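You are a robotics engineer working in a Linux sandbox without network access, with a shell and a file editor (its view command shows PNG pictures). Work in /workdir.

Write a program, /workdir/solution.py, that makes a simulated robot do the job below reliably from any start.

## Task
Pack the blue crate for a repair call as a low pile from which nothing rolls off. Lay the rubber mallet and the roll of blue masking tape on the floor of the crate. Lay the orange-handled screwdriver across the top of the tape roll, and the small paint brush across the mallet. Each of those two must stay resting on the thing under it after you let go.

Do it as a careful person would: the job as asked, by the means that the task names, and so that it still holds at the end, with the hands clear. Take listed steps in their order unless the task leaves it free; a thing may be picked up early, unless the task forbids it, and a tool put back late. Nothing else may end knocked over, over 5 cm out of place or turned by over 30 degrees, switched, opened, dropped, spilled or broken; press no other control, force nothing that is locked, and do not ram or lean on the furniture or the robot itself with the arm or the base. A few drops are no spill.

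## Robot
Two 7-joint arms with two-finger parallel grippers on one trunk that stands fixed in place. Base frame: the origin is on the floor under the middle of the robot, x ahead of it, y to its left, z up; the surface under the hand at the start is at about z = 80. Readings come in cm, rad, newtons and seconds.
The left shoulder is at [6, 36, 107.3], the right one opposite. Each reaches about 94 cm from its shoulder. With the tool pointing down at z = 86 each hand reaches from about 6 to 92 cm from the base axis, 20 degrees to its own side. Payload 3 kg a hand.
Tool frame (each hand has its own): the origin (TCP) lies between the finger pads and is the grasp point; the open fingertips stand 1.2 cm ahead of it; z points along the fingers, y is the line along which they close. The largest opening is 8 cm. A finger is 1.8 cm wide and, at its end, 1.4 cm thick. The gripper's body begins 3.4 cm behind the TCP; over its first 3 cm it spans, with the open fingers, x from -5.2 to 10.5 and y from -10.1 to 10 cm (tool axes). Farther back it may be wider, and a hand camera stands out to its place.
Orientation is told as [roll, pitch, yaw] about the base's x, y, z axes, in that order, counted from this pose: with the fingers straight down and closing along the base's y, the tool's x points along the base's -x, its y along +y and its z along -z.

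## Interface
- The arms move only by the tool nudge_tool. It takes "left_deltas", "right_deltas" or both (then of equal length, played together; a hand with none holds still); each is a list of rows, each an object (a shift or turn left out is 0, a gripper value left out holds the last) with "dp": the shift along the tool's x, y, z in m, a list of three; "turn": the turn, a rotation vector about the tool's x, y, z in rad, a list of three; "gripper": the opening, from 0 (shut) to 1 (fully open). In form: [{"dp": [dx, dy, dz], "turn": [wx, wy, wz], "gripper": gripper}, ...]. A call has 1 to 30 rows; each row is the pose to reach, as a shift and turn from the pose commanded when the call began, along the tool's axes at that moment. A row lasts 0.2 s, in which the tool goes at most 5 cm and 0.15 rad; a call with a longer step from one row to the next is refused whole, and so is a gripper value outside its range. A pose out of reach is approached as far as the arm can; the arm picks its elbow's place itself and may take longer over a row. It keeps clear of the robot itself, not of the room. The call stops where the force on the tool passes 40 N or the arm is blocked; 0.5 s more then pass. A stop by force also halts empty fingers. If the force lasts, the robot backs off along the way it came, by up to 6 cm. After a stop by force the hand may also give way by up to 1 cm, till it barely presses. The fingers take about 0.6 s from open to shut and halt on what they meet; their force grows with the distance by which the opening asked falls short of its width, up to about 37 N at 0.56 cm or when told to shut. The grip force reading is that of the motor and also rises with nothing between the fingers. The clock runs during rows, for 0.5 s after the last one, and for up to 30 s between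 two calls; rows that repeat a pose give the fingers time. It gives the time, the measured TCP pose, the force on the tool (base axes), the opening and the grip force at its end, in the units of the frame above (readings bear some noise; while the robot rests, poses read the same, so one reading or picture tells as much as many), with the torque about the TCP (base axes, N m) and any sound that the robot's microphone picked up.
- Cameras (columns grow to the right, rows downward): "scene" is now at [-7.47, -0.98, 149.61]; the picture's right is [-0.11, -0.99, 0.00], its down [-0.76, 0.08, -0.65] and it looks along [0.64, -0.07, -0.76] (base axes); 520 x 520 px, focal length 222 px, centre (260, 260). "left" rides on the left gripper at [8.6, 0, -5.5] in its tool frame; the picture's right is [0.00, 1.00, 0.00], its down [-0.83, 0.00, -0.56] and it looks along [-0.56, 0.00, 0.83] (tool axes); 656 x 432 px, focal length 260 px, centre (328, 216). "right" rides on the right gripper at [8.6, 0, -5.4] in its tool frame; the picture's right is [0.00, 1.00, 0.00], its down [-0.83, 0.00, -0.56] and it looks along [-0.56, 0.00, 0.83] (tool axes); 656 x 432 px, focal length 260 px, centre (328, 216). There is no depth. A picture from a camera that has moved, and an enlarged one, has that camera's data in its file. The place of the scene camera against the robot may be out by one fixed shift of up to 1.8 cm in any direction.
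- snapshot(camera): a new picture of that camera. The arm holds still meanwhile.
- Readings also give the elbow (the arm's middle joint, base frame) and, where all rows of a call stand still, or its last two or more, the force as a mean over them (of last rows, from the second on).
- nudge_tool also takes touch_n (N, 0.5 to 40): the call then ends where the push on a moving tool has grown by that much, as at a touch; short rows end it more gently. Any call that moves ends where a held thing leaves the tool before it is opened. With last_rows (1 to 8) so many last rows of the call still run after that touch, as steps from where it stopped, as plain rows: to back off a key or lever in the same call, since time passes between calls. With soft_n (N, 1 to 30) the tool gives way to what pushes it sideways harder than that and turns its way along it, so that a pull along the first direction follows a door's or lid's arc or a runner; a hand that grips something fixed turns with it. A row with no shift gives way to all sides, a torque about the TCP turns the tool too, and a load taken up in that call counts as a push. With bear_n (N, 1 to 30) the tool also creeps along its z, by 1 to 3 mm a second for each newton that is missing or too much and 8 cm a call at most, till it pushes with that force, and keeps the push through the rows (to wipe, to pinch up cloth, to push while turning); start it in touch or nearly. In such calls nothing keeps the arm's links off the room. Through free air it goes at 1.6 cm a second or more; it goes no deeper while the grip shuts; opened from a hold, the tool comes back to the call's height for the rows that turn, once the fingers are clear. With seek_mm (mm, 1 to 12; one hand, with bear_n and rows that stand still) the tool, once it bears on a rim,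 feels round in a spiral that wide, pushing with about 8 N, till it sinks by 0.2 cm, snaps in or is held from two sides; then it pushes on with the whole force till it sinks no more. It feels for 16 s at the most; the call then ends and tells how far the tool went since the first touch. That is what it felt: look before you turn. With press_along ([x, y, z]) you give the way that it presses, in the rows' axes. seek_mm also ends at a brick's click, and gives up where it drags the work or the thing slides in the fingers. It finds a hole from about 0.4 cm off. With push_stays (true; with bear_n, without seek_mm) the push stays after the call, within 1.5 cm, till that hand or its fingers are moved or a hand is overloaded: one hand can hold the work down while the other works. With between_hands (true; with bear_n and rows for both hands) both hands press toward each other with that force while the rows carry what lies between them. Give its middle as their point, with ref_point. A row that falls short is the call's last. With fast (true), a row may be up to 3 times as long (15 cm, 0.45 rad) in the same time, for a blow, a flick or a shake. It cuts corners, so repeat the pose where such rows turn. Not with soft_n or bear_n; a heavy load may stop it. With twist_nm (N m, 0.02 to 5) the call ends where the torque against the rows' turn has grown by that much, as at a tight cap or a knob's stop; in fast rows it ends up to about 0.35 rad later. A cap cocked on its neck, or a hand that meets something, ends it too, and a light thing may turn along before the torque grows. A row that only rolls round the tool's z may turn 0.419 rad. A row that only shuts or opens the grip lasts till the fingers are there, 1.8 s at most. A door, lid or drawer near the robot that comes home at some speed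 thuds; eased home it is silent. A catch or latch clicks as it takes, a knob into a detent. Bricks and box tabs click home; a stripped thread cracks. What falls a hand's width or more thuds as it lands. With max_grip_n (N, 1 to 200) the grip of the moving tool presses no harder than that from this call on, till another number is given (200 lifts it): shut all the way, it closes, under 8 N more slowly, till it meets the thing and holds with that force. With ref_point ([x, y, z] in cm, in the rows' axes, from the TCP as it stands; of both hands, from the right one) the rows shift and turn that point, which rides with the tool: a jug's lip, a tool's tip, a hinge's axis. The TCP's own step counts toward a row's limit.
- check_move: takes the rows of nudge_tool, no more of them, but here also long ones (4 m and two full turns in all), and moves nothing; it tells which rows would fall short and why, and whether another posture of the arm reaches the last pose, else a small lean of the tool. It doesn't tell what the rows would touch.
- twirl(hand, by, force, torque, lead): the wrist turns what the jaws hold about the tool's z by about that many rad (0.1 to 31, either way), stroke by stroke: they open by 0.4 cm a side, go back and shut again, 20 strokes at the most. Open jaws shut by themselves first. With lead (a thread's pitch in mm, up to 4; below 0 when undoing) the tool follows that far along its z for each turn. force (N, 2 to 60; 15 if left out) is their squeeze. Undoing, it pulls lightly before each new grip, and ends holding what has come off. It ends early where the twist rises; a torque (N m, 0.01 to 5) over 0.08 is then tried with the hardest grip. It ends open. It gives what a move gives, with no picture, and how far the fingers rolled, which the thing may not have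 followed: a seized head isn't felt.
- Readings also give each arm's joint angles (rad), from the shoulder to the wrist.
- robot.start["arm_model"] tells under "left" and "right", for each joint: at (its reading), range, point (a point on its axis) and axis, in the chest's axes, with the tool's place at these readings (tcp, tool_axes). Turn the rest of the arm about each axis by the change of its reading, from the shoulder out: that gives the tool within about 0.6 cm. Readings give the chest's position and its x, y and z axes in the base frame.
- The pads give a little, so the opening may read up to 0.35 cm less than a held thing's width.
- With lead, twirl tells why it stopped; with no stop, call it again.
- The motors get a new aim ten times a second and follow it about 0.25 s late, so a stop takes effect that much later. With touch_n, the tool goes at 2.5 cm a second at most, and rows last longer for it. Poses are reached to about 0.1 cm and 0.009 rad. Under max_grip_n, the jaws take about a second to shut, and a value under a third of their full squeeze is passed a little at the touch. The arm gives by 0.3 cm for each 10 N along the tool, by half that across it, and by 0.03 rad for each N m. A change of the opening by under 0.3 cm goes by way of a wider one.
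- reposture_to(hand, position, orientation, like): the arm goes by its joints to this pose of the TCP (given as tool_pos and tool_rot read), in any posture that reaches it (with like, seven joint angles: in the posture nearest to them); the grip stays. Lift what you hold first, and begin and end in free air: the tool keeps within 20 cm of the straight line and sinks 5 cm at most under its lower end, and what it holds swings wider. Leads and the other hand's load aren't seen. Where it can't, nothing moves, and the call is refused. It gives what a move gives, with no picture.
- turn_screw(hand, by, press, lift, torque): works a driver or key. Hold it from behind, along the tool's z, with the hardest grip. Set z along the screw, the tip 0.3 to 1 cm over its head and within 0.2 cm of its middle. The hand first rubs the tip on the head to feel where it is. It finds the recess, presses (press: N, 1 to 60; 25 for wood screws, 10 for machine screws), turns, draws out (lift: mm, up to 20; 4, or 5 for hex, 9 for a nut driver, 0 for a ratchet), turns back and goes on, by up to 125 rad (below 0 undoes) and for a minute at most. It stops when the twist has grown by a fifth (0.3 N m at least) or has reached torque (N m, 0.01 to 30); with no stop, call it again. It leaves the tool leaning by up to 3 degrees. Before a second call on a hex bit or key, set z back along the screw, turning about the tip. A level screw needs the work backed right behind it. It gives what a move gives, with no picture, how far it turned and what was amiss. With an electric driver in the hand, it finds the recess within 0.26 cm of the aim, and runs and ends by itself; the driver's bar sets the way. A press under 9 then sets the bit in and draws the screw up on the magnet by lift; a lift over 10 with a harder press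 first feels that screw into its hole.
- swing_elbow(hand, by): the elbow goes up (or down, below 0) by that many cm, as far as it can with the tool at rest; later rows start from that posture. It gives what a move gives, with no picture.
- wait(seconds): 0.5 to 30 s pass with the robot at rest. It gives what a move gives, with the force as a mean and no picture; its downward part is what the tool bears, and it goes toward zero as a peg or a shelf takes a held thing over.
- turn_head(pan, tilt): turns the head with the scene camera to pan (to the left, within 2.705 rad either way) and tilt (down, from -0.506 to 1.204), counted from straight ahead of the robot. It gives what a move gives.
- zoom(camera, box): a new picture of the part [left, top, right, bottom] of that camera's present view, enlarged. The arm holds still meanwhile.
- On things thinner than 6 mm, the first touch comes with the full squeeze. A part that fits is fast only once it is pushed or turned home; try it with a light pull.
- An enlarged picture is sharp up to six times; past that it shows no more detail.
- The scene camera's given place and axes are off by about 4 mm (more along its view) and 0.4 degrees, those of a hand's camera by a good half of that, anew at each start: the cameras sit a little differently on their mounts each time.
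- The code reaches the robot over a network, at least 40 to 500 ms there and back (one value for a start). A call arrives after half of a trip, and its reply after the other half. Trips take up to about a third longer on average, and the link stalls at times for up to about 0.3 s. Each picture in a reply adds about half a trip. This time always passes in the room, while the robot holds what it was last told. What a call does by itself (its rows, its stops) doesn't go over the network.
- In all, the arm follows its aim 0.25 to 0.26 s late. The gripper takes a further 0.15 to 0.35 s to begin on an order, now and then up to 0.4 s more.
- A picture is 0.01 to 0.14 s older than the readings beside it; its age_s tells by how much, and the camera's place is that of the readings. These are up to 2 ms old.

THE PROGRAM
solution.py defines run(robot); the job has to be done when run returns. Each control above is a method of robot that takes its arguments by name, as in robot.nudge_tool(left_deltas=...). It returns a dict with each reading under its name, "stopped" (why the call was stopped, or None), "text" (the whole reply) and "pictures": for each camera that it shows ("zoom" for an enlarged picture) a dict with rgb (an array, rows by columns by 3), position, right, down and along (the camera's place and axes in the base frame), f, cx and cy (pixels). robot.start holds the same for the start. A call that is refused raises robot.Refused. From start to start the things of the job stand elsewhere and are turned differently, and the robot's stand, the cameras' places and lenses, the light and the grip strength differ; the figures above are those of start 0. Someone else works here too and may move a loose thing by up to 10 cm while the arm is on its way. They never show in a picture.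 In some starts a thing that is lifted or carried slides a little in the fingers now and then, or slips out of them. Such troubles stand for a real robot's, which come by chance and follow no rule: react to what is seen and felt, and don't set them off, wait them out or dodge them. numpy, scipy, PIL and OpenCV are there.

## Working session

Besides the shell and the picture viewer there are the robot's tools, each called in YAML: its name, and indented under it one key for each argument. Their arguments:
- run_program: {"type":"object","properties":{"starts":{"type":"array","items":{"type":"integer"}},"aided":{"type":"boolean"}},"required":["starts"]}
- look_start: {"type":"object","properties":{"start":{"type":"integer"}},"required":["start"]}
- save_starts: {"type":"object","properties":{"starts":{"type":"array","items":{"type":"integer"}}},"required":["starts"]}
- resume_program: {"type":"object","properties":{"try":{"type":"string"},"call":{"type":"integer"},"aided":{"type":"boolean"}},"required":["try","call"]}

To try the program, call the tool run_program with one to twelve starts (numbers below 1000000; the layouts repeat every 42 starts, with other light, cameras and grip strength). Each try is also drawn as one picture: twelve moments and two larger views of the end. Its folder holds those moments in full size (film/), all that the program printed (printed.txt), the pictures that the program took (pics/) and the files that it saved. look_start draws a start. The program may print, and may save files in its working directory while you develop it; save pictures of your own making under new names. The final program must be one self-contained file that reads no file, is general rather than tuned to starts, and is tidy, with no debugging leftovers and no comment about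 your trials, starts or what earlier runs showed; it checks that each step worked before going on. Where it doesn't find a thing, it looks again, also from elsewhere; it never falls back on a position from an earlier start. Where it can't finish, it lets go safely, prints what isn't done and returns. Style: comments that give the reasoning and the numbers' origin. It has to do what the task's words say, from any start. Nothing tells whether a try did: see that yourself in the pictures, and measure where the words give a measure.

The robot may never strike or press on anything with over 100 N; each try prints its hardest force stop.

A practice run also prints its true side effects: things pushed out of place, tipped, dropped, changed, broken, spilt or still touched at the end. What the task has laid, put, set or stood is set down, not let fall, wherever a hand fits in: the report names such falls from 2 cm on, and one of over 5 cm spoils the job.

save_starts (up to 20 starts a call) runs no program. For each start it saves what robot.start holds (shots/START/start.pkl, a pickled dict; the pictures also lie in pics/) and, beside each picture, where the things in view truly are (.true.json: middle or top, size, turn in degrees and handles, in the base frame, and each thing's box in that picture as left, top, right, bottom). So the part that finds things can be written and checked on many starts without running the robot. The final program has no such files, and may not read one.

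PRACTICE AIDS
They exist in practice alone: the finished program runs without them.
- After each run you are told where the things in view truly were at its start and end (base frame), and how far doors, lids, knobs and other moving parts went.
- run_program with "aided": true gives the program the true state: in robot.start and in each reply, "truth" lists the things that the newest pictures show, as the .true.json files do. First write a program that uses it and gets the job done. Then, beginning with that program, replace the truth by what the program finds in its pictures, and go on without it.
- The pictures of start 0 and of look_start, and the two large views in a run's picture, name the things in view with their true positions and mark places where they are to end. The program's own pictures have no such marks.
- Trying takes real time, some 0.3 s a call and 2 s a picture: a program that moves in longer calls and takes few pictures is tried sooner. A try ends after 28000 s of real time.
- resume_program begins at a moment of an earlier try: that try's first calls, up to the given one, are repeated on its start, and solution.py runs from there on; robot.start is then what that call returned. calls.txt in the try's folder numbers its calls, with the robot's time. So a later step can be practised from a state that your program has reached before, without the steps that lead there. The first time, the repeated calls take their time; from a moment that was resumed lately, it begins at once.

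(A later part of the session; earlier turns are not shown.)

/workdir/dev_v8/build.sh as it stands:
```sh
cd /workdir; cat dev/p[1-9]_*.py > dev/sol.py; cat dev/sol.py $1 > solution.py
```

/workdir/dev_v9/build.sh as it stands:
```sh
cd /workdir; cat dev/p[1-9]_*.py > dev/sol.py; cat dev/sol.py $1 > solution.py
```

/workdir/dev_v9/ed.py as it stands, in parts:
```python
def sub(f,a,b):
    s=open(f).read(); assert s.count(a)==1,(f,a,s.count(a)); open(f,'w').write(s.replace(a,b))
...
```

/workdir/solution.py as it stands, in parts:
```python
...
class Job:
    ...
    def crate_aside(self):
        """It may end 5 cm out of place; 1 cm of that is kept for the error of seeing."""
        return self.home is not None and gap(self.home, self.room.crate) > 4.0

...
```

run_program:
  starts: [99,100,101,102,103,104,105,106,107,108,109,110]

```text
start 99: the program ran to its end; ended at 435 s after 184 calls; force stops 0; side effects: none; picture: runs/035_start99/film.png
truly, at the start (base frame, cm): rubber mallet middle [66.0, 20.0, 82.9], turned -180.0 degrees; blue crate top [69.2, -11.3, 80.6], turned -78.0 degrees; masking tape middle [60.7, 32.6, 81.2], turned -86.0 degrees; cross screwdriver middle [75.6, -41.1, 81.5], turned 175.0 degrees; paint brush middle [55.2, -43.7, 80.6], turned 75.0 degrees; blue crate middle [69.2, -11.3, 87.5], turned -78.0 degrees; wound stator middle [104.3, 15.4, 97.2], turned -180.0 degrees; wound stator middle [104.4, 19.8, 93.5], turned 180.0 degrees; wound stator middle [104.4, 11.0, 100.9], turned 88.0 degrees; wound stator middle [104.4, 24.2, 89.8], turned 90.0 degrees; wound stator middle [104.5, 6.6, 104.6], turned 91.0 degrees; wound stator middle [104.5, 11.0, 93.5], turned 88.0 degrees; wound stator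 middle [104.3, 15.4, 89.8], turned 90.0 degrees; wound stator middle [104.3, 6.6, 97.2], turned 91.0 degrees
truly, at the end (base frame, cm): rubber mallet middle [73.0, -10.6, 83.5], turned 123.0 degrees; blue crate top [69.2, -11.3, 80.6], turned -78.0 degrees; masking tape middle [68.6, -19.6, 81.8], turned -84.0 degrees; cross screwdriver middle [66.2, -17.5, 84.1], turned 135.0 degrees; paint brush middle [71.0, -8.2, 84.3], turned 32.0 degrees
Trying again: the mallet is not where it was.
Trying again: the screwdriver slipped out of the fingers.
Trying again: the right hand caught on something as it rose.
Packed: mallet and tape on the floor of the crate, screwdriver on the tape, brush on the mallet.

start 100: the program ran to its end; ended at 553 s after 255 calls; force stops 0; side effects: none; picture: runs/035_start100/film.png
truly, at the start (base frame, cm): rubber mallet middle [69.1, 16.1, 82.9], turned 175.0 degrees; blue crate top [72.4, -10.3, 80.6], turned 169.0 degrees; masking tape middle [80.5, 33.3, 81.2], turned 7.0 degrees; cross screwdriver middle [89.6, -43.1, 81.5], turned 79.0 degrees; paint brush middle [58.2, -41.4, 80.6], turned 110.0 degrees; blue crate middle [72.4, -10.3, 87.5], turned 169.0 degrees; wound stator middle [104.3, 15.4, 97.2], turned -180.0 degrees; wound stator middle [104.4, 11.0, 100.9], turned 88.0 degrees; wound stator middle [104.4, 19.8, 93.5], turned 180.0 degrees; wound stator middle [104.5, 6.6, 104.6], turned 91.0 degrees; wound stator middle [104.5, 11.0, 93.5], turned 88.0 degrees; wound stator middle [104.3, 6.6, 97.2], turned 91.0 degrees; wound stator middle [104.3, 15.4, 89.8], turned 90.0 degrees; wound stator middle [104.4, 24.2, 89.8], turned 90.0 degrees; wound stator middle [104.5, 2.2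, 108.3], turned 179.0 degrees; wound stator middle [104.4, 2.2, 100.9], turned 89.0 degrees
truly, at the end (base frame, cm): rubber mallet middle [73.5, -6.4, 83.5], turned -32.0 degrees; blue crate top [72.4, -10.3, 80.6], turned 169.0 degrees; masking tape middle [64.2, -11.2, 81.8], turned 5.0 degrees; cross screwdriver middle [62.5, -8.0, 84.0], turned 117.0 degrees; paint brush middle [76.1, -8.4, 84.3], turned 58.0 degrees
Trying again: the mallet slipped out of the fingers.
Trying again: the mallet slipped out of the fingers.
Trying again: the mallet slipped out of the fingers.
Trying again: the mallet slipped out of the fingers.
Trying again: the mallet slipped out of the fingers.
Trying again: the screwdriver slipped out of the fingers.
Packed: mallet and tape on the floor of the crate, screwdriver on the tape, brush on the mallet.

start 101: the program ran to its end; ended at 365 s after 177 calls; force stops 0; side effects: none; picture: runs/035_start101/film.png
truly, at the start (base frame, cm): rubber mallet middle [75.6, 19.6, 82.9], turned -2.0 degrees; blue crate top [73.4, -11.6, 80.6], turned 22.0 degrees; masking tape middle [61.4, 38.5, 81.2], turned 177.0 degrees; cross screwdriver middle [96.3, -43.6, 81.5], turned -176.0 degrees; paint brush middle [65.9, -42.1, 80.6], turned -111.0 degrees; blue crate middle [73.4, -11.6, 87.5], turned 22.0 degrees
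truly, at the end (base frame, cm): rubber mallet middle [72.4, -7.5, 83.5], turned 0.0 degrees; blue crate top [73.4, -11.6, 80.6], turned 22.0 degrees; masking tape middle [67.2, -16.5, 81.8], turned 167.0 degrees; cross screwdriver middle [64.3, -15.0, 84.1], turned 151.0 degrees; paint brush middle [76.6, -7.1, 84.4], turned -89.0 degrees
Packed: mallet and tape on the floor of the crate, screwdriver on the tape, brush on the mallet.

start 102: the program ran to its end; ended at 264 s after 135 calls; force stops 0; side effects: none; picture: runs/035_start102/film.png
truly, at the start (base frame, cm): rubber mallet middle [76.0, 21.4, 82.9], turned -180.0 degrees; blue crate top [67.4, -7.4, 80.6], turned -5.0 degrees; masking tape middle [94.5, 36.3, 81.2], turned -52.0 degrees; cross screwdriver middle [93.6, -38.1, 81.5], turned 30.0 degrees; paint brush middle [71.9, -44.2, 80.6], turned 85.0 degrees; blue crate middle [67.4, -7.4, 87.5], turned -5.0 degrees
truly, at the end (base frame, cm): rubber mallet middle [66.8, -11.5, 83.5], turned 154.0 degrees; blue crate top [67.4, -7.4, 80.6], turned -5.0 degrees; masking tape middle [75.9, -5.7, 81.8], turned -25.0 degrees; cross screwdriver middle [78.7, -3.4, 84.0], turned 38.0 degrees; paint brush middle [62.8, -10.0, 84.4], turned 65.0 degrees
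Packed: mallet and tape on the floor of the crate, screwdriver on the tape, brush on the mallet.

start 103: the program ran to its end; ended at 337 s after 152 calls; force stops 0; side effects: none; picture: runs/035_start103/film.png
truly, at the start (base frame, cm): rubber mallet middle [75.4, 20.0, 82.9], turned -180.0 degrees; blue crate top [69.3, -11.0, 80.6], turned 78.0 degrees; masking tape middle [86.0, 33.3, 81.2], turned -175.0 degrees; cross screwdriver middle [89.8, -44.8, 81.5], turned -135.0 degrees; paint brush middle [54.9, -41.2, 80.6], turned 171.0 degrees; blue crate middle [69.3, -11.0, 87.5], turned 78.0 degrees
truly, at the end (base frame, cm): rubber mallet middle [65.2, -10.4, 83.5], turned -81.0 degrees; blue crate top [69.3, -11.0, 80.6], turned 78.0 degrees; masking tape middle [73.5, -3.7, 81.8], turned -165.0 degrees; cross screwdriver middle [74.8, -6.6, 84.1], turned -67.0 degrees; paint brush middle [65.7, -13.4, 84.3], turned -171.0 degrees
Packed: mallet and tape on the floor of the crate, screwdriver on the tape, brush on the mallet.

start 104: the program ran to its end; ended at 395 s after 173 calls; force stops 0; side effects: none; picture: runs/035_start104/film.png
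truly, at the start (base frame, cm): rubber mallet middle [75.4, 20.0, 82.9], turned -180.0 degrees; blue crate top [68.6, -10.4, 80.6], turned 90.0 degrees; masking tape middle [86.1, 33.8, 81.2], turned 93.0 degrees; cross screwdriver middle [91.2, -40.6, 81.5], turned -92.0 degrees; paint brush middle [64.2, -41.7, 80.6], turned -48.0 degrees; blue crate middle [68.6, -10.4, 87.5], turned 90.0 degrees
truly, at the end (base frame, cm): rubber mallet middle [72.3, -10.8, 83.5], turned -111.0 degrees; blue crate top [68.6, -10.4, 80.6], turned 90.0 degrees; masking tape middle [65.8, -2.4, 81.8], turned 146.0 degrees; cross screwdriver middle [63.9, -4.9, 84.1], turned -130.0 degrees; paint brush middle [71.6, -12.4, 84.2], turned -21.0 degrees
Trying again: there is less room for the hand at the screwdriver than it seemed.
Packed: mallet and tape on the floor of the crate, screwdriver on the tape, brush on the mallet.

start 105: the program ran to its end; ended at 429 s after 204 calls; force stops 0; side effects: none; picture: runs/035_start105/film.png
truly, at the start (base frame, cm): rubber mallet middle [85.4, 21.7, 82.9], turned -9.0 degrees; blue crate top [64.5, -12.4, 80.6], turned 81.0 degrees; masking tape middle [67.8, 37.7, 81.2], turned 71.0 degrees; cross screwdriver middle [94.0, -31.7, 81.5], turned -111.0 degrees; paint brush middle [60.3, -43.6, 80.6], turned -70.0 degrees; blue crate middle [64.5, -12.4, 87.5], turned 81.0 degrees
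truly, at the end (base frame, cm): rubber mallet middle [60.7, -11.9, 83.5], turned -78.0 degrees; blue crate top [64.5, -12.4, 80.6], turned 81.0 degrees; masking tape middle [68.2, -5.0, 81.8], turned 63.0 degrees; cross screwdriver middle [66.3, -2.3, 84.1], turned 128.0 degrees; paint brush middle [61.3, -14.9, 84.3], turned 11.0 degrees
Packed: mallet and tape on the floor of the crate, screwdriver on the tape, brush on the mallet.

start 106: the program ran to its end; ended at 297 s after 130 calls; force stops 0; side effects: none; picture: runs/035_start106/film.png
truly, at the start (base frame, cm): rubber mallet middle [64.2, 18.1, 82.9], turned 3.0 degrees; blue crate top [65.6, -13.2, 80.6], turned -13.0 degrees; masking tape middle [62.7, 33.2, 81.2], turned -176.0 degrees; cross screwdriver middle [76.3, -49.3, 81.5], turned -152.0 degrees; paint brush middle [51.0, -45.5, 80.6], turned -120.0 degrees; blue crate middle [65.6, -13.2, 87.5], turned -13.0 degrees; wound stator middle [104.3, 15.4, 97.2], turned -180.0 degrees
truly, at the end (base frame, cm): rubber mallet middle [67.2, -9.1, 83.5], turned -34.0 degrees; blue crate top [65.6, -13.2, 80.6], turned -13.0 degrees; masking tape middle [57.5, -14.0, 81.8], turned -174.0 degrees; cross screwdriver middle [54.6, -15.7, 84.1], turned -149.0 degrees; paint brush middle [71.1, -10.9, 84.2], turned -125.0 degrees
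Packed: mallet and tape on the floor of the crate, screwdriver on the tape, brush on the mallet.

start 107: the program ran to its end; ended at 559 s after 231 calls; force stops 0; side effects: none; picture: runs/035_start107/film.png
truly, at the start (base frame, cm): rubber mallet middle [69.6, 35.0, 82.9], turned -180.0 degrees; blue crate top [64.0, -4.0, 80.6], turned 88.0 degrees; masking tape middle [80.3, 47.0, 81.2], turned -90.0 degrees; cross screwdriver middle [96.0, -20.2, 81.5], turned -60.0 degrees; paint brush middle [60.2, -34.7, 80.6], turned 33.0 degrees; blue crate middle [64.0, -4.0, 87.5], turned 88.0 degrees
truly, at the end (base frame, cm): rubber mallet middle [68.2, -2.8, 83.5], turned -112.0 degrees; blue crate top [64.1, -3.0, 80.6], turned 89.0 degrees; masking tape middle [61.9, 5.5, 81.8], turned -96.0 degrees; cross screwdriver middle [59.8, 3.1, 83.5], turned -130.0 degrees; paint brush middle [66.7, -5.6, 84.3], turned -22.0 degrees
Packed: mallet and tape on the floor of the crate, screwdriver on the tape, brush on the mallet.

start 108: the program ran to its end; ended at 299 s after 153 calls; force stops 0; side effects: none; picture: runs/035_start108/film.png
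truly, at the start (base frame, cm): rubber mallet middle [67.2, 40.0, 82.9], turned -180.0 degrees; blue crate top [65.0, 8.3, 80.6], turned -49.0 degrees; masking tape middle [71.4, 52.8, 81.2], turned 90.0 degrees; cross screwdriver middle [95.5, -28.5, 81.5], turned 175.0 degrees; paint brush middle [62.1, -27.1, 80.6], turned 65.0 degrees; blue crate middle [65.0, 8.3, 87.5], turned -49.0 degrees
truly, at the end (base frame, cm): rubber mallet middle [67.6, 11.1, 83.5], turned 151.0 degrees; blue crate top [65.0, 8.3, 80.6], turned -49.0 degrees; masking tape middle [68.1, 0.6, 81.8], turned 98.0 degrees; cross screwdriver middle [65.1, 1.3, 84.1], turned 166.0 degrees; paint brush middle [64.6, 12.5, 84.3], turned 62.0 degrees
Trying again: the screwdriver lies elsewhere now.
Packed: mallet and tape on the floor of the crate, screwdriver on the tape, brush on the mallet.

start 109: the program crashed; ended at 1920 s after 746 calls; force stops 0; side effects: none; picture: runs/035_start109/film.png
truly, at the start (base frame, cm): rubber mallet middle [67.2, 20.0, 82.9], turned -180.0 degrees; blue crate top [68.1, -15.0, 80.6], turned 92.0 degrees; masking tape middle [64.1, 34.5, 81.2], turned -1.0 degrees; cross screwdriver middle [87.9, -41.8, 81.5], turned -178.0 degrees; paint brush middle [58.5, -46.6, 80.6], turned 41.0 degrees; blue crate middle [68.1, -15.0, 87.5], turned 92.0 degrees
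truly, at the end (base frame, cm): rubber mallet middle [66.4, 23.5, 83.5], turned -155.0 degrees; blue crate top [68.1, -15.1, 80.6], turned 92.0 degrees; masking tape middle [64.1, 34.5, 81.2], turned -1.0 degrees; cross screwdriver middle [87.9, -41.8, 81.5], turned -178.0 degrees; paint brush middle [58.5, -46.6, 80.6], turned 41.0 degrees
Trying again: the mallet slipped out of the fingers.
Trying again: the mallet lies elsewhere now.
Trying again: the fingers missed the mallet.
Trying again: the fingers missed the mallet.
Trying again: the mallet lies elsewhere now.
Traceback (most recent call last):
  File "solution.py", line 1904, in run
    job.pack()
    ~~~~~~~~^^
  File "solution.py", line 1883, in pack
    raise Unfinished('too many setbacks')
<run_path>.Unfinished: too many setbacks

During handling of the above exception, another exception occurred:

Traceback (most recent call last):
  File "solution.py", line 1907, in run
    left = [thing.name for thing in job.undone()] + ['crate'] * job.crate_aside()
                                                    ~~~~~~~~~~^~~~~~~~~~~~~~~~~~~
TypeError: can't multiply sequence by non-int of type 'numpy.bool'

start 110: the program ran to its end; ended at 305 s after 133 calls; force stops 0; side effects: none; picture: runs/035_start110/film.png
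truly, at the start (base frame, cm): rubber mallet middle [71.4, 25.0, 82.9], turned -180.0 degrees; blue crate top [69.0, -5.4, 80.6], turned -99.0 degrees; masking tape middle [59.6, 38.7, 81.2], turned 106.0 degrees; cross screwdriver middle [84.1, -41.8, 81.5], turned -177.0 degrees; paint brush middle [66.7, -32.9, 80.6], turned 2.0 degrees; blue crate middle [69.0, -5.4, 87.5], turned -99.0 degrees
truly, at the end (base frame, cm): rubber mallet middle [73.1, -5.7, 83.5], turned -120.0 degrees; blue crate top [69.0, -5.4, 80.6], turned -99.0 degrees; masking tape middle [68.0, 3.0, 81.8], turned 96.0 degrees; cross screwdriver middle [66.0, 0.9, 84.1], turned -135.0 degrees; paint brush middle [71.3, -8.8, 84.3], turned -31.0 degrees
Packed: mallet and tape on the floor of the crate, screwdriver on the tape, brush on the mallet.
```

View /workdir/runs/035_start109/film.png

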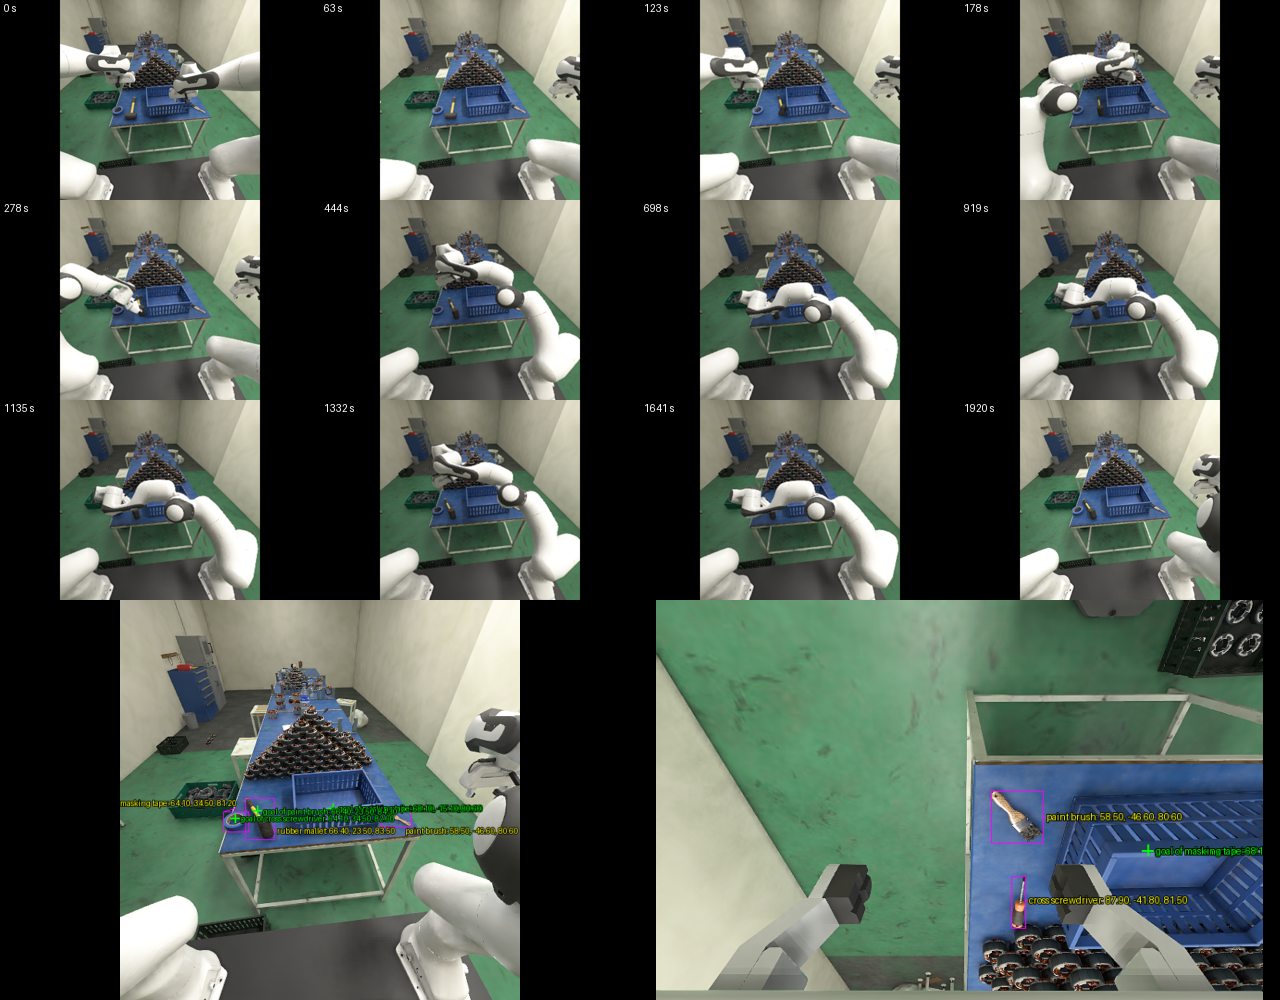

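```bash
cd /workdir/runs/035_start109; ls; cat printed.txt; ls pics | wc -l; ls pics | head -60; sed -n 1,120p calls.txt | cut -c1-220
```

```text
calls.txt
film
film.png
pics
printed.txt
solution.py
Trying again: the mallet slipped out of the fingers.
Trying again: the mallet lies elsewhere now.
Trying again: the fingers missed the mallet.
Trying again: the fingers missed the mallet.
Trying again: the mallet lies elsewhere now.
Traceback (most recent call last):
  File "solution.py", line 1904, in run
    job.pack()
    ~~~~~~~~^^
  File "solution.py", line 1883, in pack
    raise Unfinished('too many setbacks')
<run_path>.Unfinished: too many setbacks

During handling of the above exception, another exception occurred:

Traceback (most recent call last):
  File "solution.py", line 1907, in run
    left = [thing.name for thing in job.undone()] + ['crate'] * job.crate_aside()
                                                    ~~~~~~~~~~^~~~~~~~~~~~~~~~~~~
TypeError: can't multiply sequence by non-int of type 'numpy.bool'
334
000_left.json
000_left.png
000_right.json
000_right.png
000_scene.json
000_scene.png
003_left.json
003_left.png
007_right.json
007_right.png
011_right.json
011_right.png
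015_right.json
015_right.png
017_right.json
017_right.png
020_right.json
020_right.png
024_left.json
024_left.png
026_left.json
026_left.png
029_left.json
029_left.png
036_right.json
036_right.png
040_right.json
040_right.png
046_right.json
046_right.png
052_right.json
052_right.png
056_right.json
056_right.png
062_left.json
062_left.png
067_left.json
067_left.png
071_left.json
071_left.png
077_left.json
077_left.png
080_left.json
080_left.png
090_left.json
090_left.png
094_left.json
094_left.png
098_left.json
098_left.png
108_left.json
108_left.png
111_left.json
111_left.png
115_left.json
115_left.png
126_left.json
126_left.png
129_left.json
129_left.png
1 1.0 s nudge_tool
2 3.4 s nudge_tool
3 3.8 s snapshot
4 5.3 s nudge_tool
5 8.7 s nudge_tool
6 9.2 s snapshot
7 12.3 s nudge_tool
8 17.0 s nudge_tool
9 17.5 s snapshot
10 33.4 s nudge_tool
11 33.8 s snapshot
12 37.5 s nudge_tool
13 38.0 s snapshot
14 41.6 s nudge_tool
15 42.1 s snapshot
16 45.6 s nudge_tool
17 49.1 s nudge_tool
18 49.6 s snapshot
19 53.4 s nudge_tool
20 53.9 s snapshot
21 57.5 s nudge_tool
22 58.0 s snapshot
23 63.5 s nudge_tool
24 65.9 s reposture_to
25 72.4 s nudge_tool
26 74.0 s nudge_tool
27 74.5 s snapshot
28 76.0 s nudge_tool
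29 82.0 s nudge_tool
30 82.5 s snapshot
31 84.6 s nudge_tool
32 87.8 s nudge_tool
33 89.9 s nudge_tool
34 92.3 s nudge_tool
35 92.7 s snapshot
36 95.6 s nudge_tool
37 97.4 s nudge_tool
38 103.2 s nudge_tool
39 103.7 s snapshot
40 107.3 s nudge_tool
41 109.3 s nudge_tool
42 109.8 s snapshot
43 116.5 s nudge_tool
44 118.6 s reposture_to
45 119.7 s nudge_tool
46 122.5 s nudge_tool
47 123.0 s snapshot
48 132.9 s nudge_tool
49 134.1 s nudge_tool
50 134.6 s snapshot
51 136.1 s nudge_tool
52 141.6 s nudge_tool
53 142.1 s snapshot
54 144.8 s nudge_tool
55 147.0 s nudge_tool
56 150.7 s nudge_tool
57 151.8 s nudge_tool
58 152.3 s snapshot
59 153.8 s nudge_tool
60 158.5 s nudge_tool
61 159.0 s snapshot
62 161.1 s nudge_tool
63 164.3 s nudge_tool
64 166.1 s nudge_tool
65 168.7 s nudge_tool
66 171.1 s nudge_tool
67 173.7 s nudge_tool
68 177.5 s nudge_tool
69 177.9 s snapshot
70 184.4 s nudge_tool
71 185.6 s nudge_tool
72 186.1 s snapshot
73 187.7 s nudge_tool
74 192.4 s nudge_tool
75 193.0 s snapshot
76 195.1 s nudge_tool
77 198.2 s nudge_tool
78 200.4 s nudge_tool
79 202.2 s nudge_tool
80 204.6 s nudge_tool
81 207.1 s nudge_tool
82 210.9 s nudge_tool
83 211.4 s snapshot
84 217.9 s nudge_tool
85 219.1 s nudge_tool
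86 219.5 s snapshot
87 221.0 s nudge_tool
88 225.0 s nudge_tool
89 225.5 s snapshot
90 229.2 s nudge_tool
91 232.4 s nudge_tool
92 233.5 s nudge_tool
93 235.7 s nudge_tool
94 237.4 s nudge_tool
95 239.4 s nudge_tool
96 241.8 s nudge_tool
97 243.9 s nudge_tool
98 245.6 s nudge_tool
99 246.0 s snapshot
100 250.6 s nudge_tool
101 251.1 s snapshot
102 261.6 s nudge_tool
103 264.1 s nudge_tool
104 265.4 s nudge_tool
105 265.8 s snapshot
106 267.3 s nudge_tool
107 270.6 s nudge_tool
108 271.1 s snapshot
109 273.0 s nudge_tool
110 276.0 s nudge_tool
111 278.1 s nudge_tool
112 281.7 s nudge_tool
113 283.3 s nudge_tool
114 285.7 s nudge_tool
115 288.0 s nudge_tool
116 289.8 s nudge_tool
117 290.2 s snapshot
118 297.5 s nudge_tool
119 299.7 s nudge_tool
120 300.2 s snapshot
```

```bash
cd /workdir/runs/035_start109; ls pics/*.png | sed 's/pics\///' | tr '\n' ' ' | cut -c1-1500; python - <<'E'
import glob,cv2,numpy as np
fs=sorted(glob.glob('pics/*.png'),key=lambda f:int(f.split('/')[1].split('_')[0]))
sel=fs[14:46]
ims=[]
for f in sel:
    im=cv2.imread(f); im=cv2.resize(im,(328,216)); cv2.putText(im,f[5:-4],(5,15),0,0.5,(0,255,255),1); ims.append(im)
while len(ims)%4: ims.append(0*ims[0])
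cv2.imwrite('/workdir/dev/o.png',np.vstack([np.hstack(ims[i:i+4]) for i in range(0,len(ims),4)]))
E
```

```text
000_left.png 000_right.png 000_scene.png 003_left.png 007_right.png 011_right.png 015_right.png 017_right.png 020_right.png 024_left.png 026_left.png 029_left.png 036_right.png 040_right.png 046_right.png 052_right.png 056_right.png 062_left.png 067_left.png 071_left.png 077_left.png 080_left.png 090_left.png 094_left.png 098_left.png 108_left.png 111_left.png 115_left.png 126_left.png 129_left.png 134_left.png 137_left.png 147_left.png 151_left.png 157_right.png 160_right.png 163_right.png 173_right.png 176_right.png 180_right.png 184_right.png 193_right.png 196_right.png 201_right.png 205_right.png 214_right.png 217_right.png 222_right.png 226_right.png 235_right.png 237_right.png 241_right.png 244_right.png 253_right.png 256_right.png 260_right.png 263_right.png 273_right.png 275_right.png 279_right.png 283_right.png 292_right.png 294_right.png 300_right.png 303_right.png 313_right.png 315_right.png 320_right.png 324_right.png 333_right.png 335_right.png 340_right.png 343_right.png 352_right.png 354_right.png 359_right.png 362_right.png 371_right.png 373_right.png 378_right.png 381_right.png 390_right.png 392_right.png 398_right.png 401_right.png 410_right.png 412_right.png 417_right.png 420_right.png 429_right.png 431_right.png 435_right.png 439_right.png 448_right.png 450_right.png 454_right.png 457_right.png 467_right.png 469_right.png 475_right.png 478_right.png 488_right.png 490_right.png 495_right.png 498_right.png 507_right.png 510_right.png 514_right.png 517_right.
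```

View /workdir/dev/o.png

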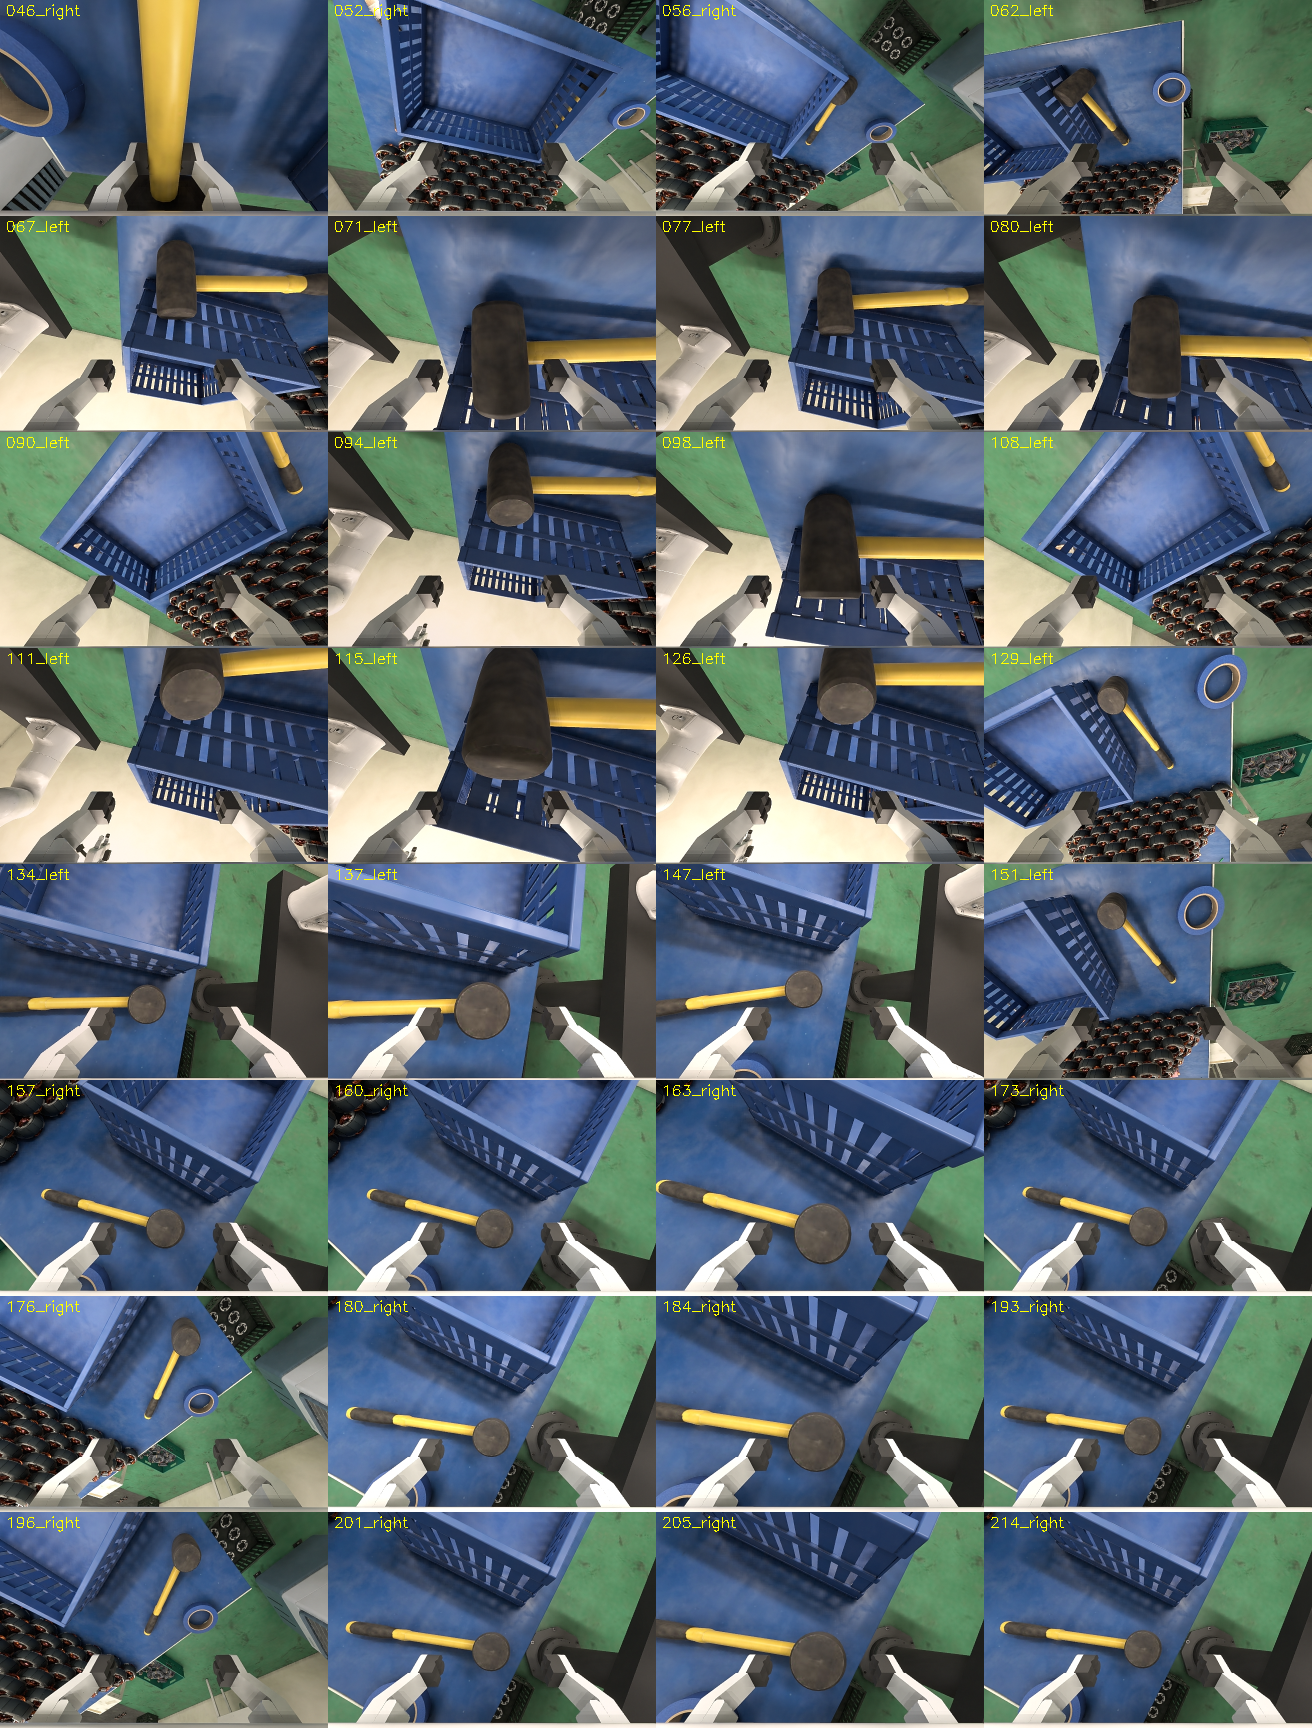

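```bash
cd /workdir/dev; cat ed.py
python - <<'E'
from ed import *
sub(j,"['crate'] * job.crate_aside()","(['crate'] if job.crate_aside() else [])")
E
bash build.sh dev/hook.py; sed -i 's/_S\[.t.\]>1500/_S["t"]>500/' ../solution.py
```

```text
def sub(f,a,b):
    s=open(f).read(); assert s.count(a)==1,(f,a,s.count(a)); open(f,'w').write(s.replace(a,b))
def between(f,a,b,new):
    s=open(f).read(); i=s.index(a); k=s.index(b,i); open(f,'w').write(s[:i]+new+s[k:])
g,v,p,j='p1_geom.py','p2_vision.py','p3_plan.py','p4_job.py'
```

resume_program:
  try: "035_start109"
  call: 38
  aided: true

```text
start 109: the program ran to its end; ended at 504 s after 164 calls; force stops 0; side effects: none; picture: runs/036_start109/film.png
truly, at the start (base frame, cm): rubber mallet middle [67.2, 20.0, 82.9], turned -180.0 degrees; blue crate top [68.1, -15.0, 80.6], turned 92.0 degrees; masking tape middle [64.1, 34.5, 81.2], turned -1.0 degrees; cross screwdriver middle [87.9, -41.8, 81.5], turned -178.0 degrees; paint brush middle [58.5, -46.6, 80.6], turned 41.0 degrees; blue crate middle [68.1, -15.0, 87.5], turned 92.0 degrees
truly, at the end (base frame, cm): rubber mallet middle [69.8, 19.1, 83.5], turned -180.0 degrees; blue crate top [68.1, -15.0, 80.6], turned 92.0 degrees; masking tape middle [64.1, 34.5, 81.2], turned -1.0 degrees; cross screwdriver middle [87.9, -41.8, 81.5], turned -178.0 degrees; paint brush middle [58.5, -46.6, 80.6], turned 41.0 degrees; blue crate middle [68.1, -15.0, 87.5], turned 92.0 degrees
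Trying again: the mallet lies elsewhere now.
ows, **options)
  File "solution.py", line 1265, in play
    reply = self.robot.nudge_tool(**{f'{self.name}_deltas': rows}, **options)
  File "solution.py", line 1930, in g
    if _S["t"]>500: raise KeyError('dev time cap')
                    ^^^^^^^^^^^^^^^^^^^^^^^^^^^^^^
KeyError: 'dev time cap'
```

```bash
cd /workdir/runs/036_start109; cut -c1-200 log.txt | head -150
```

```text
[9 122s]  see mallet True q0.60/1.00 n9 (70.74,11.03,82.13 y-162.0 p-1.4 r0.3) ERR s-0.50 l0.26 y8.0 tz83.3 tilt115
[9 122s]  see tape True q0.95/1.00 n9 (63.87,34.42,81.25 y-46.2 p0.1 r0.2) ERR s-0.23 l-0.09 y0.0 tz81.2 tilt0
[9 122s]  see screwdriver True q0.49/1.00 n9 (87.44,-41.64,81.30 y-178.8 p2.0 r0.1) ERR s0.45 l-0.18 y-0.8 tz81.5 tilt0
[9 122s]  see brush True q0.86/1.00 n9 (58.21,-46.63,80.61 y40.8 p0.2 r-0.0) ERR s-0.24 l0.16 y-0.2 tz80.6 tilt0
[11 137s]  see brush True q0.80/1.00 n1 (58.57,-46.51,80.62 y40.8 p0.3 r-0.2) ERR s0.12 l0.02 y-0.2 tz80.6 tilt0
[13 142s]  see brush True q0.86/1.00 n1 (58.18,-46.64,80.60 y40.7 p0.5 r-0.1) ERR s-0.27 l0.18 y-0.3 tz80.6 tilt0
[15 146s]  see brush True q0.91/1.00 n1 (58.18,-46.88,80.60 y41.1 p0.9 r0.0) ERR s-0.42 l0.00 y0.1 tz80.6 tilt0
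[15 146s] CALIB right [-0.23 -0.13]
[18 153s]  see tape True q0.96/1.00 n1 (64.09,34.67,81.26 y-45.3 p-0.3 r-0.1) ERR s-0.01 l0.17 y0.0 tz81.2 tilt0
[20 157s]  see tape True q0.97/1.00 n1 (63.95,34.58,81.25 y-44.5 p-0.0 r-0.0) ERR s-0.15 l0.08 y0.0 tz81.2 tilt0
[22 162s]  see tape True q0.98/1.00 n1 (64.01,34.42,81.24 y-44.5 p-0.0 r-0.0) ERR s-0.09 l-0.08 y0.0 tz81.2 tilt0
[22 162s] CALIB left [-0.12 -0.04]
[22 162s] ADVANCE [[-0.049, 0.194], [0.009, -0.517]]
[22 162s] PICK mallet left c8.4 o8.0 tilt24 (57.31,10.03,82.94 y-72.7 p-20.9 r-10.8) at [13.1 -3.2  0.5] stop (70.00,20.00,82.13 y-162.0 p-1.4 r0.3)
[26 177s]  see mallet True q0.64/0.83 n1 (69.99,10.81,82.21 y-167.7 p-9.0 r0.9) ERR s0.28 l0.35 y2.3 tz83.3 tilt115
[29 184s]  see mallet True q0.83/0.57 n1 (70.15,9.26,82.42 y-179.3 p-14.0 r61.5) ERR s0.38 l1.90 y-9.3 tz83.3 tilt115
[29 184s] SETBACK the mallet lies elsewhere now
[31 191s] ADVANCE [[-0.024, 0.391], [0.009, -0.517]]
[31 191s] PICK mallet left c9.4 o8.0 tilt41 (58.20,8.21,88.60 y-76.9 p-35.7 r-18.0) at [13.1  3.2  0.5] stop (70.00,20.00,82.42 y-179.3 p-14.0 r61.5)
[37 202s]  see mallet True q0.87/0.45 n1 (69.99,9.46,82.12 y-179.3 p-15.0 r60.2) ERR s0.51 l1.68 y-9.3 tz83.3 tilt115
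[40 210s]  gripped 5.79 (-2.17,13.25,-1.17 y-91.7 p3.7 r27.5)
[40 210s] DRAG (70.00,20.00,82.42 y-179.3 p-14.0 r61.5)
[48 228s]  see mallet True q0.87/1.00 n1 (69.50,23.63,83.12 y-169.1 p-7.7 r82.2) ERR s-0.00 l-0.83 y3.9 tz83.5 tilt90
[48 228s] ADVANCE [[-0.086, 0.351], [0.009, -0.517]]
[48 228s] PICK mallet left c9.4 o8.0 tilt43 (57.09,21.67,88.05 y110.8 p39.9 r12.8) at [13.1  3.2  0.5] stop (70.00,20.00,83.12 y-169.1 p-7.7 r82.2)
[52 242s]  see mallet True q0.90/0.78 n1 (69.38,23.72,83.01 y-169.1 p-8.5 r81.3) ERR s0.11 l-0.94 y3.9 tz83.5 tilt90
[55 248s]  see mallet True q0.89/0.58 n1 (69.15,23.73,82.67 y-168.8 p-10.8 r79.1) ERR s0.33 l-0.98 y4.2 tz83.5 tilt90
[57 254s]    stop  [56.92, 21.56, 88.39] [0.1, 0.5, 1.0]
[59 257s]  gripped 5.9 (1.61,-13.24,-1.88 y87.4 p4.6 r47.9)
[59 257s] DRAG (70.00,20.00,83.12 y-169.1 p-7.7 r82.2)
[68 277s]  see mallet True q0.86/1.00 n1 (70.01,20.23,83.34 y-175.5 p-7.4 r82.6) ERR s-0.02 l-0.83 y3.5 tz83.5 tilt89
[68 277s] ADVANCE [[-0.04, 0.291], [0.009, -0.517]]
[68 277s] PICK mallet left c9.3 o8.0 tilt50 (57.43,19.75,88.19 y106.2 p47.9 r11.9) at [13.1  3.2  0.5] stop (70.00,20.00,83.34 y-175.5 p-7.4 r82.6)
[72 289s]  see mallet True q0.90/0.68 n1 (69.83,20.26,83.01 y-175.6 p-8.6 r81.4) ERR s0.16 l-0.86 y3.4 tz83.5 tilt89
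[75 295s]  see mallet True q0.92/0.51 n1 (69.79,20.26,83.01 y-175.6 p-9.2 r80.8) ERR s0.20 l-0.87 y3.4 tz83.5 tilt89
[78 302s]  gripped 5.82 (1.75,-13.47,-1.65 y87.8 p4.0 r41.0)
[78 302s] DRAG (70.00,20.00,83.34 y-175.5 p-7.4 r82.6)
[87 320s]  see mallet True q0.85/1.00 n1 (69.64,19.99,83.27 y-176.4 p-7.6 r82.2) ERR s-0.04 l-0.79 y3.6 tz83.5 tilt87
[87 320s] ADVANCE [[-0.045, 0.304], [0.009, -0.517]]
[87 320s] PICK mallet left c9.4 o8.0 tilt52 (57.06,19.79,88.15 y106.1 p49.4 r12.0) at [13.1  3.2  0.5] stop (70.00,20.00,83.27 y-176.4 p-7.6 r82.2)
[91 333s]  see mallet True q0.91/0.66 n1 (69.49,20.03,83.01 y-176.5 p-8.6 r81.4) ERR s0.11 l-0.83 y3.5 tz83.5 tilt87
[94 338s]  see mallet True q0.92/0.51 n1 (69.52,20.05,83.11 y-176.4 p-8.7 r81.3) ERR s0.08 l-0.85 y3.6 tz83.5 tilt87
[96 344s]    stop  [56.99, 19.82, 88.26] [0.3, 0.1, 0.8]
[98 347s]  gripped 5.81 (1.76,-13.33,-1.64 y87.5 p4.5 r41.1)
[98 347s] DRAG (70.00,20.00,83.27 y-176.4 p-7.6 r82.2)
[107 366s]  see mallet True q0.77/1.00 n1 (69.88,19.95,83.51 y-176.0 p-7.3 r82.7) ERR s-0.08 l-0.85 y4.0 tz83.5 tilt88
[107 366s] ADVANCE [[-0.047, 0.304], [0.009, -0.517]]
[107 366s] PICK mallet left c9.3 o8.0 tilt51 (57.28,19.62,88.34 y105.9 p48.7 r11.8) at [13.1  3.2  0.5] stop (70.00,20.00,83.51 y-176.0 p-7.3 r82.7)
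[111 378s]  see mallet True q0.90/0.68 n1 (69.69,20.00,83.02 y-176.1 p-8.7 r81.3) ERR s0.11 l-0.90 y3.9 tz83.5 tilt88
[114 384s]  see mallet True q0.92/0.50 n1 (69.72,19.98,83.08 y-176.1 p-8.8 r81.2) ERR s0.08 l-0.88 y3.9 tz83.5 tilt88
[117 392s]  gripped 5.84 (1.62,-13.35,-1.45 y87.6 p4.1 r40.7)
[117 392s] DRAG (70.00,20.00,83.51 y-176.0 p-7.3 r82.7)
[126 410s]  see mallet True q0.83/1.00 n1 (69.86,19.94,83.38 y-175.9 p-7.5 r82.5) ERR s-0.06 l-0.84 y4.1 tz83.5 tilt88
[126 410s] ADVANCE [[-0.059, 0.316], [0.009, -0.517]]
[126 410s] PICK mallet left c9.3 o8.0 tilt51 (57.28,19.59,88.25 y-73.9 p-48.5 r-12.0) at [13.1  3.2  0.5] stop (70.00,20.00,83.38 y-175.9 p-7.5 r82.5)
[132 424s]  see mallet True q0.79/0.48 n1 (69.79,19.92,83.47 y-176.2 p-7.7 r82.3) ERR s0.01 l-0.82 y3.8 tz83.5 tilt88
[135 432s]  gripped 5.83 (-1.62,13.36,-1.50 y-92.4 p4.4 r40.9)
[135 432s] DRAG (70.00,20.00,83.38 y-175.9 p-7.5 r82.5)
[143 446s]  see mallet True q0.87/1.00 n1 (69.85,20.02,83.30 y-175.9 p-7.5 r82.3) ERR s-0.05 l-0.82 y4.1 tz83.5 tilt87
[143 446s] ADVANCE [[-0.042, 0.302], [0.009, -0.517]]
[143 446s] PICK mallet left c9.4 o8.0 tilt52 (57.26,19.72,88.17 y106.5 p49.4 r12.0) at [13.1  3.2  0.5] stop (70.00,20.00,83.30 y-175.9 p-7.5 r82.3)
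[147 459s]  see mallet True q0.88/0.66 n1 (69.66,20.07,83.03 y-176.1 p-8.7 r81.3) ERR s0.14 l-0.87 y3.9 tz83.5 tilt87
[150 465s]  see mallet True q0.91/0.52 n1 (69.61,20.06,82.98 y-176.0 p-9.4 r80.6) ERR s0.19 l-0.86 y4.0 tz83.5 tilt87
[152 471s]    stop  [56.96, 19.71, 88.26] [0.3, -1.5, 1.0]
[154 474s]  gripped 5.83 (1.84,-13.35,-1.64 y87.8 p4.3 r41.2)
[154 474s] DRAG (70.00,20.00,83.30 y-175.9 p-7.5 r82.3)
[163 494s]  see mallet True q0.81/1.00 n1 (69.85,19.95,83.54 y-176.0 p-7.2 r82.5) ERR s-0.05 l-0.85 y4.0 tz83.5 tilt87
[163 494s] ADVANCE [[-0.054, 0.312], [0.009, -0.517]]
[163 494s] PICK mallet left c9.4 o8.0 tilt52 (57.25,19.68,88.35 y106.1 p49.6 r11.7) at [13.1  3.2  0.5] stop (70.00,20.00,83.54 y-176.0 p-7.2 r82.5)
[164 504s] Traceback (most recent call last):
  File "solution.py", line 1904, in run
    job.pack()
    ~~~~~~~~^^
  File "solution.py", line 1876, in pack
    self.advance()
    ~~~~~~~~~~~~^^
  File "solution.py", line 1945, in g
    try: r=f(*a,**k)
           ~^^^^^^^^
  File "solution.py", line 1805, in advance
    self.pick(arm, thing, plan)
    ~~~~~~~~~^^^^^^^^^^^^^^^^^^
  File "solution.py", line 1945, in g
    try: r=f(*a,**k)
           ~^^^^^^^^
  File "solution.py", line 1587, in pick
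    change = self.come_down(arm, thing, plan.tool, plan.opening)
  File "solution.py", line 1568, in come_down
    self.travel(arm, hover)
    ~~~~~~~~~~~^^^^^^^^^^^^
  File "solution.py", line 1945, in g
    try: r=f(*a,**k)
           ~^^^^^^^^
  File "solution.py", line 1355, in travel
    self.go(arm, [*self.room.free_path(arm.side, arm.tool, goal), *([goal] if exactly else [])])
    ~~~~~~~^^^^^^^^^^^^^^^^^^^^^^^^^^^^^^^^^^^^^^^^^^^^^^^^^^^^^^^^^^^^^^^^^^^^^^^^^^^^^^^^^^^^^
  File "solution.py", line 1945, in g
    try: r=f(*a,**k)
           ~^^^^^^^^
  File "solution.py", line 1346, in go
    stopped = arm.follow(path, 4.0)
  File "solution.py", line 1283, in follow
    stopped = self.play(rows, **options)
  File "solution.py", line 1265, in play
    reply = self.robot.nudge_tool(**{f'{self.name}_deltas': rows}, **options)
  File "solution.py", line 1930, in g
    if _S["t"]>500: raise KeyError('dev time cap')
                    ^^^^^^^^^^^^^^^^^^^^^^^^^^^^^^
KeyError: 'dev time cap'

During handling of the above exception, another exception occurred:

Traceback (most recent call last):
  File "solution.py", line 1985, in run
    try: (globals().get('experiment') or _run)(_Robot(robot))
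         ~~~~~~~~~~~~~~~~~~~~~~~~~~~~~~~~~~~~~^^^^^^^^^^^^^^^
  File "solution.py", line 1910, in run
    job.leave()
    ~~~~~~~~~^^
  File "solution.py", line 1891, in leave
    self.park(arm)
    ~~~~~~~~~^^^^^
  File "solution.py", line 1375, in park
    self.travel(arm, spot, exactly=False)
    ~~~~~~~~~~~^^^^^^^^^^^^^^^^^^^^^^^^^^
  File "solution.py", line 1945, in g
    try: r=f(*a,**k)
           ~^^^^^^^^
  File "solution.py", line 1355, in travel
    self.go(arm, [*self.room.free_path(arm.side, arm.tool, goal), *([goal] if exactly else [])])
    ~~~~~~~^^^^^^^^^^^^^^^^^^^^^^^^^^^^^^^^^^^^^^^^^^^^^^^^^^^^^^^^^^^^^^^^^^^^^^^^^^^^^^^^^^^^^
  File "solution.py", line 1945, in g
    try: r=f(*a,**k)
           ~^^^^^^^^
  File "solution.py", line 1346, in go
    stopped = arm.follow(path, 4.0)
  File "solution.py", line 1283, in follow
    stopped = self.play(rows, **options)
  File "solution.py", line 1265, in play
    reply = self.robot.nudge_tool(**{f'{self.name}_deltas': rows}, **options)
  File "solution.py", line 1930, in g
    if _S["t"]>500: raise KeyError('dev time cap')
                    ^^^^^^^^^^^^^^^^^^^^^^^^^^^^^^
KeyError: 'dev time cap'

[164 504s] END real 461 layings {'mallet': 0, 'tape': 0, 'screwdriver': 0, 'brush': 0}
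```

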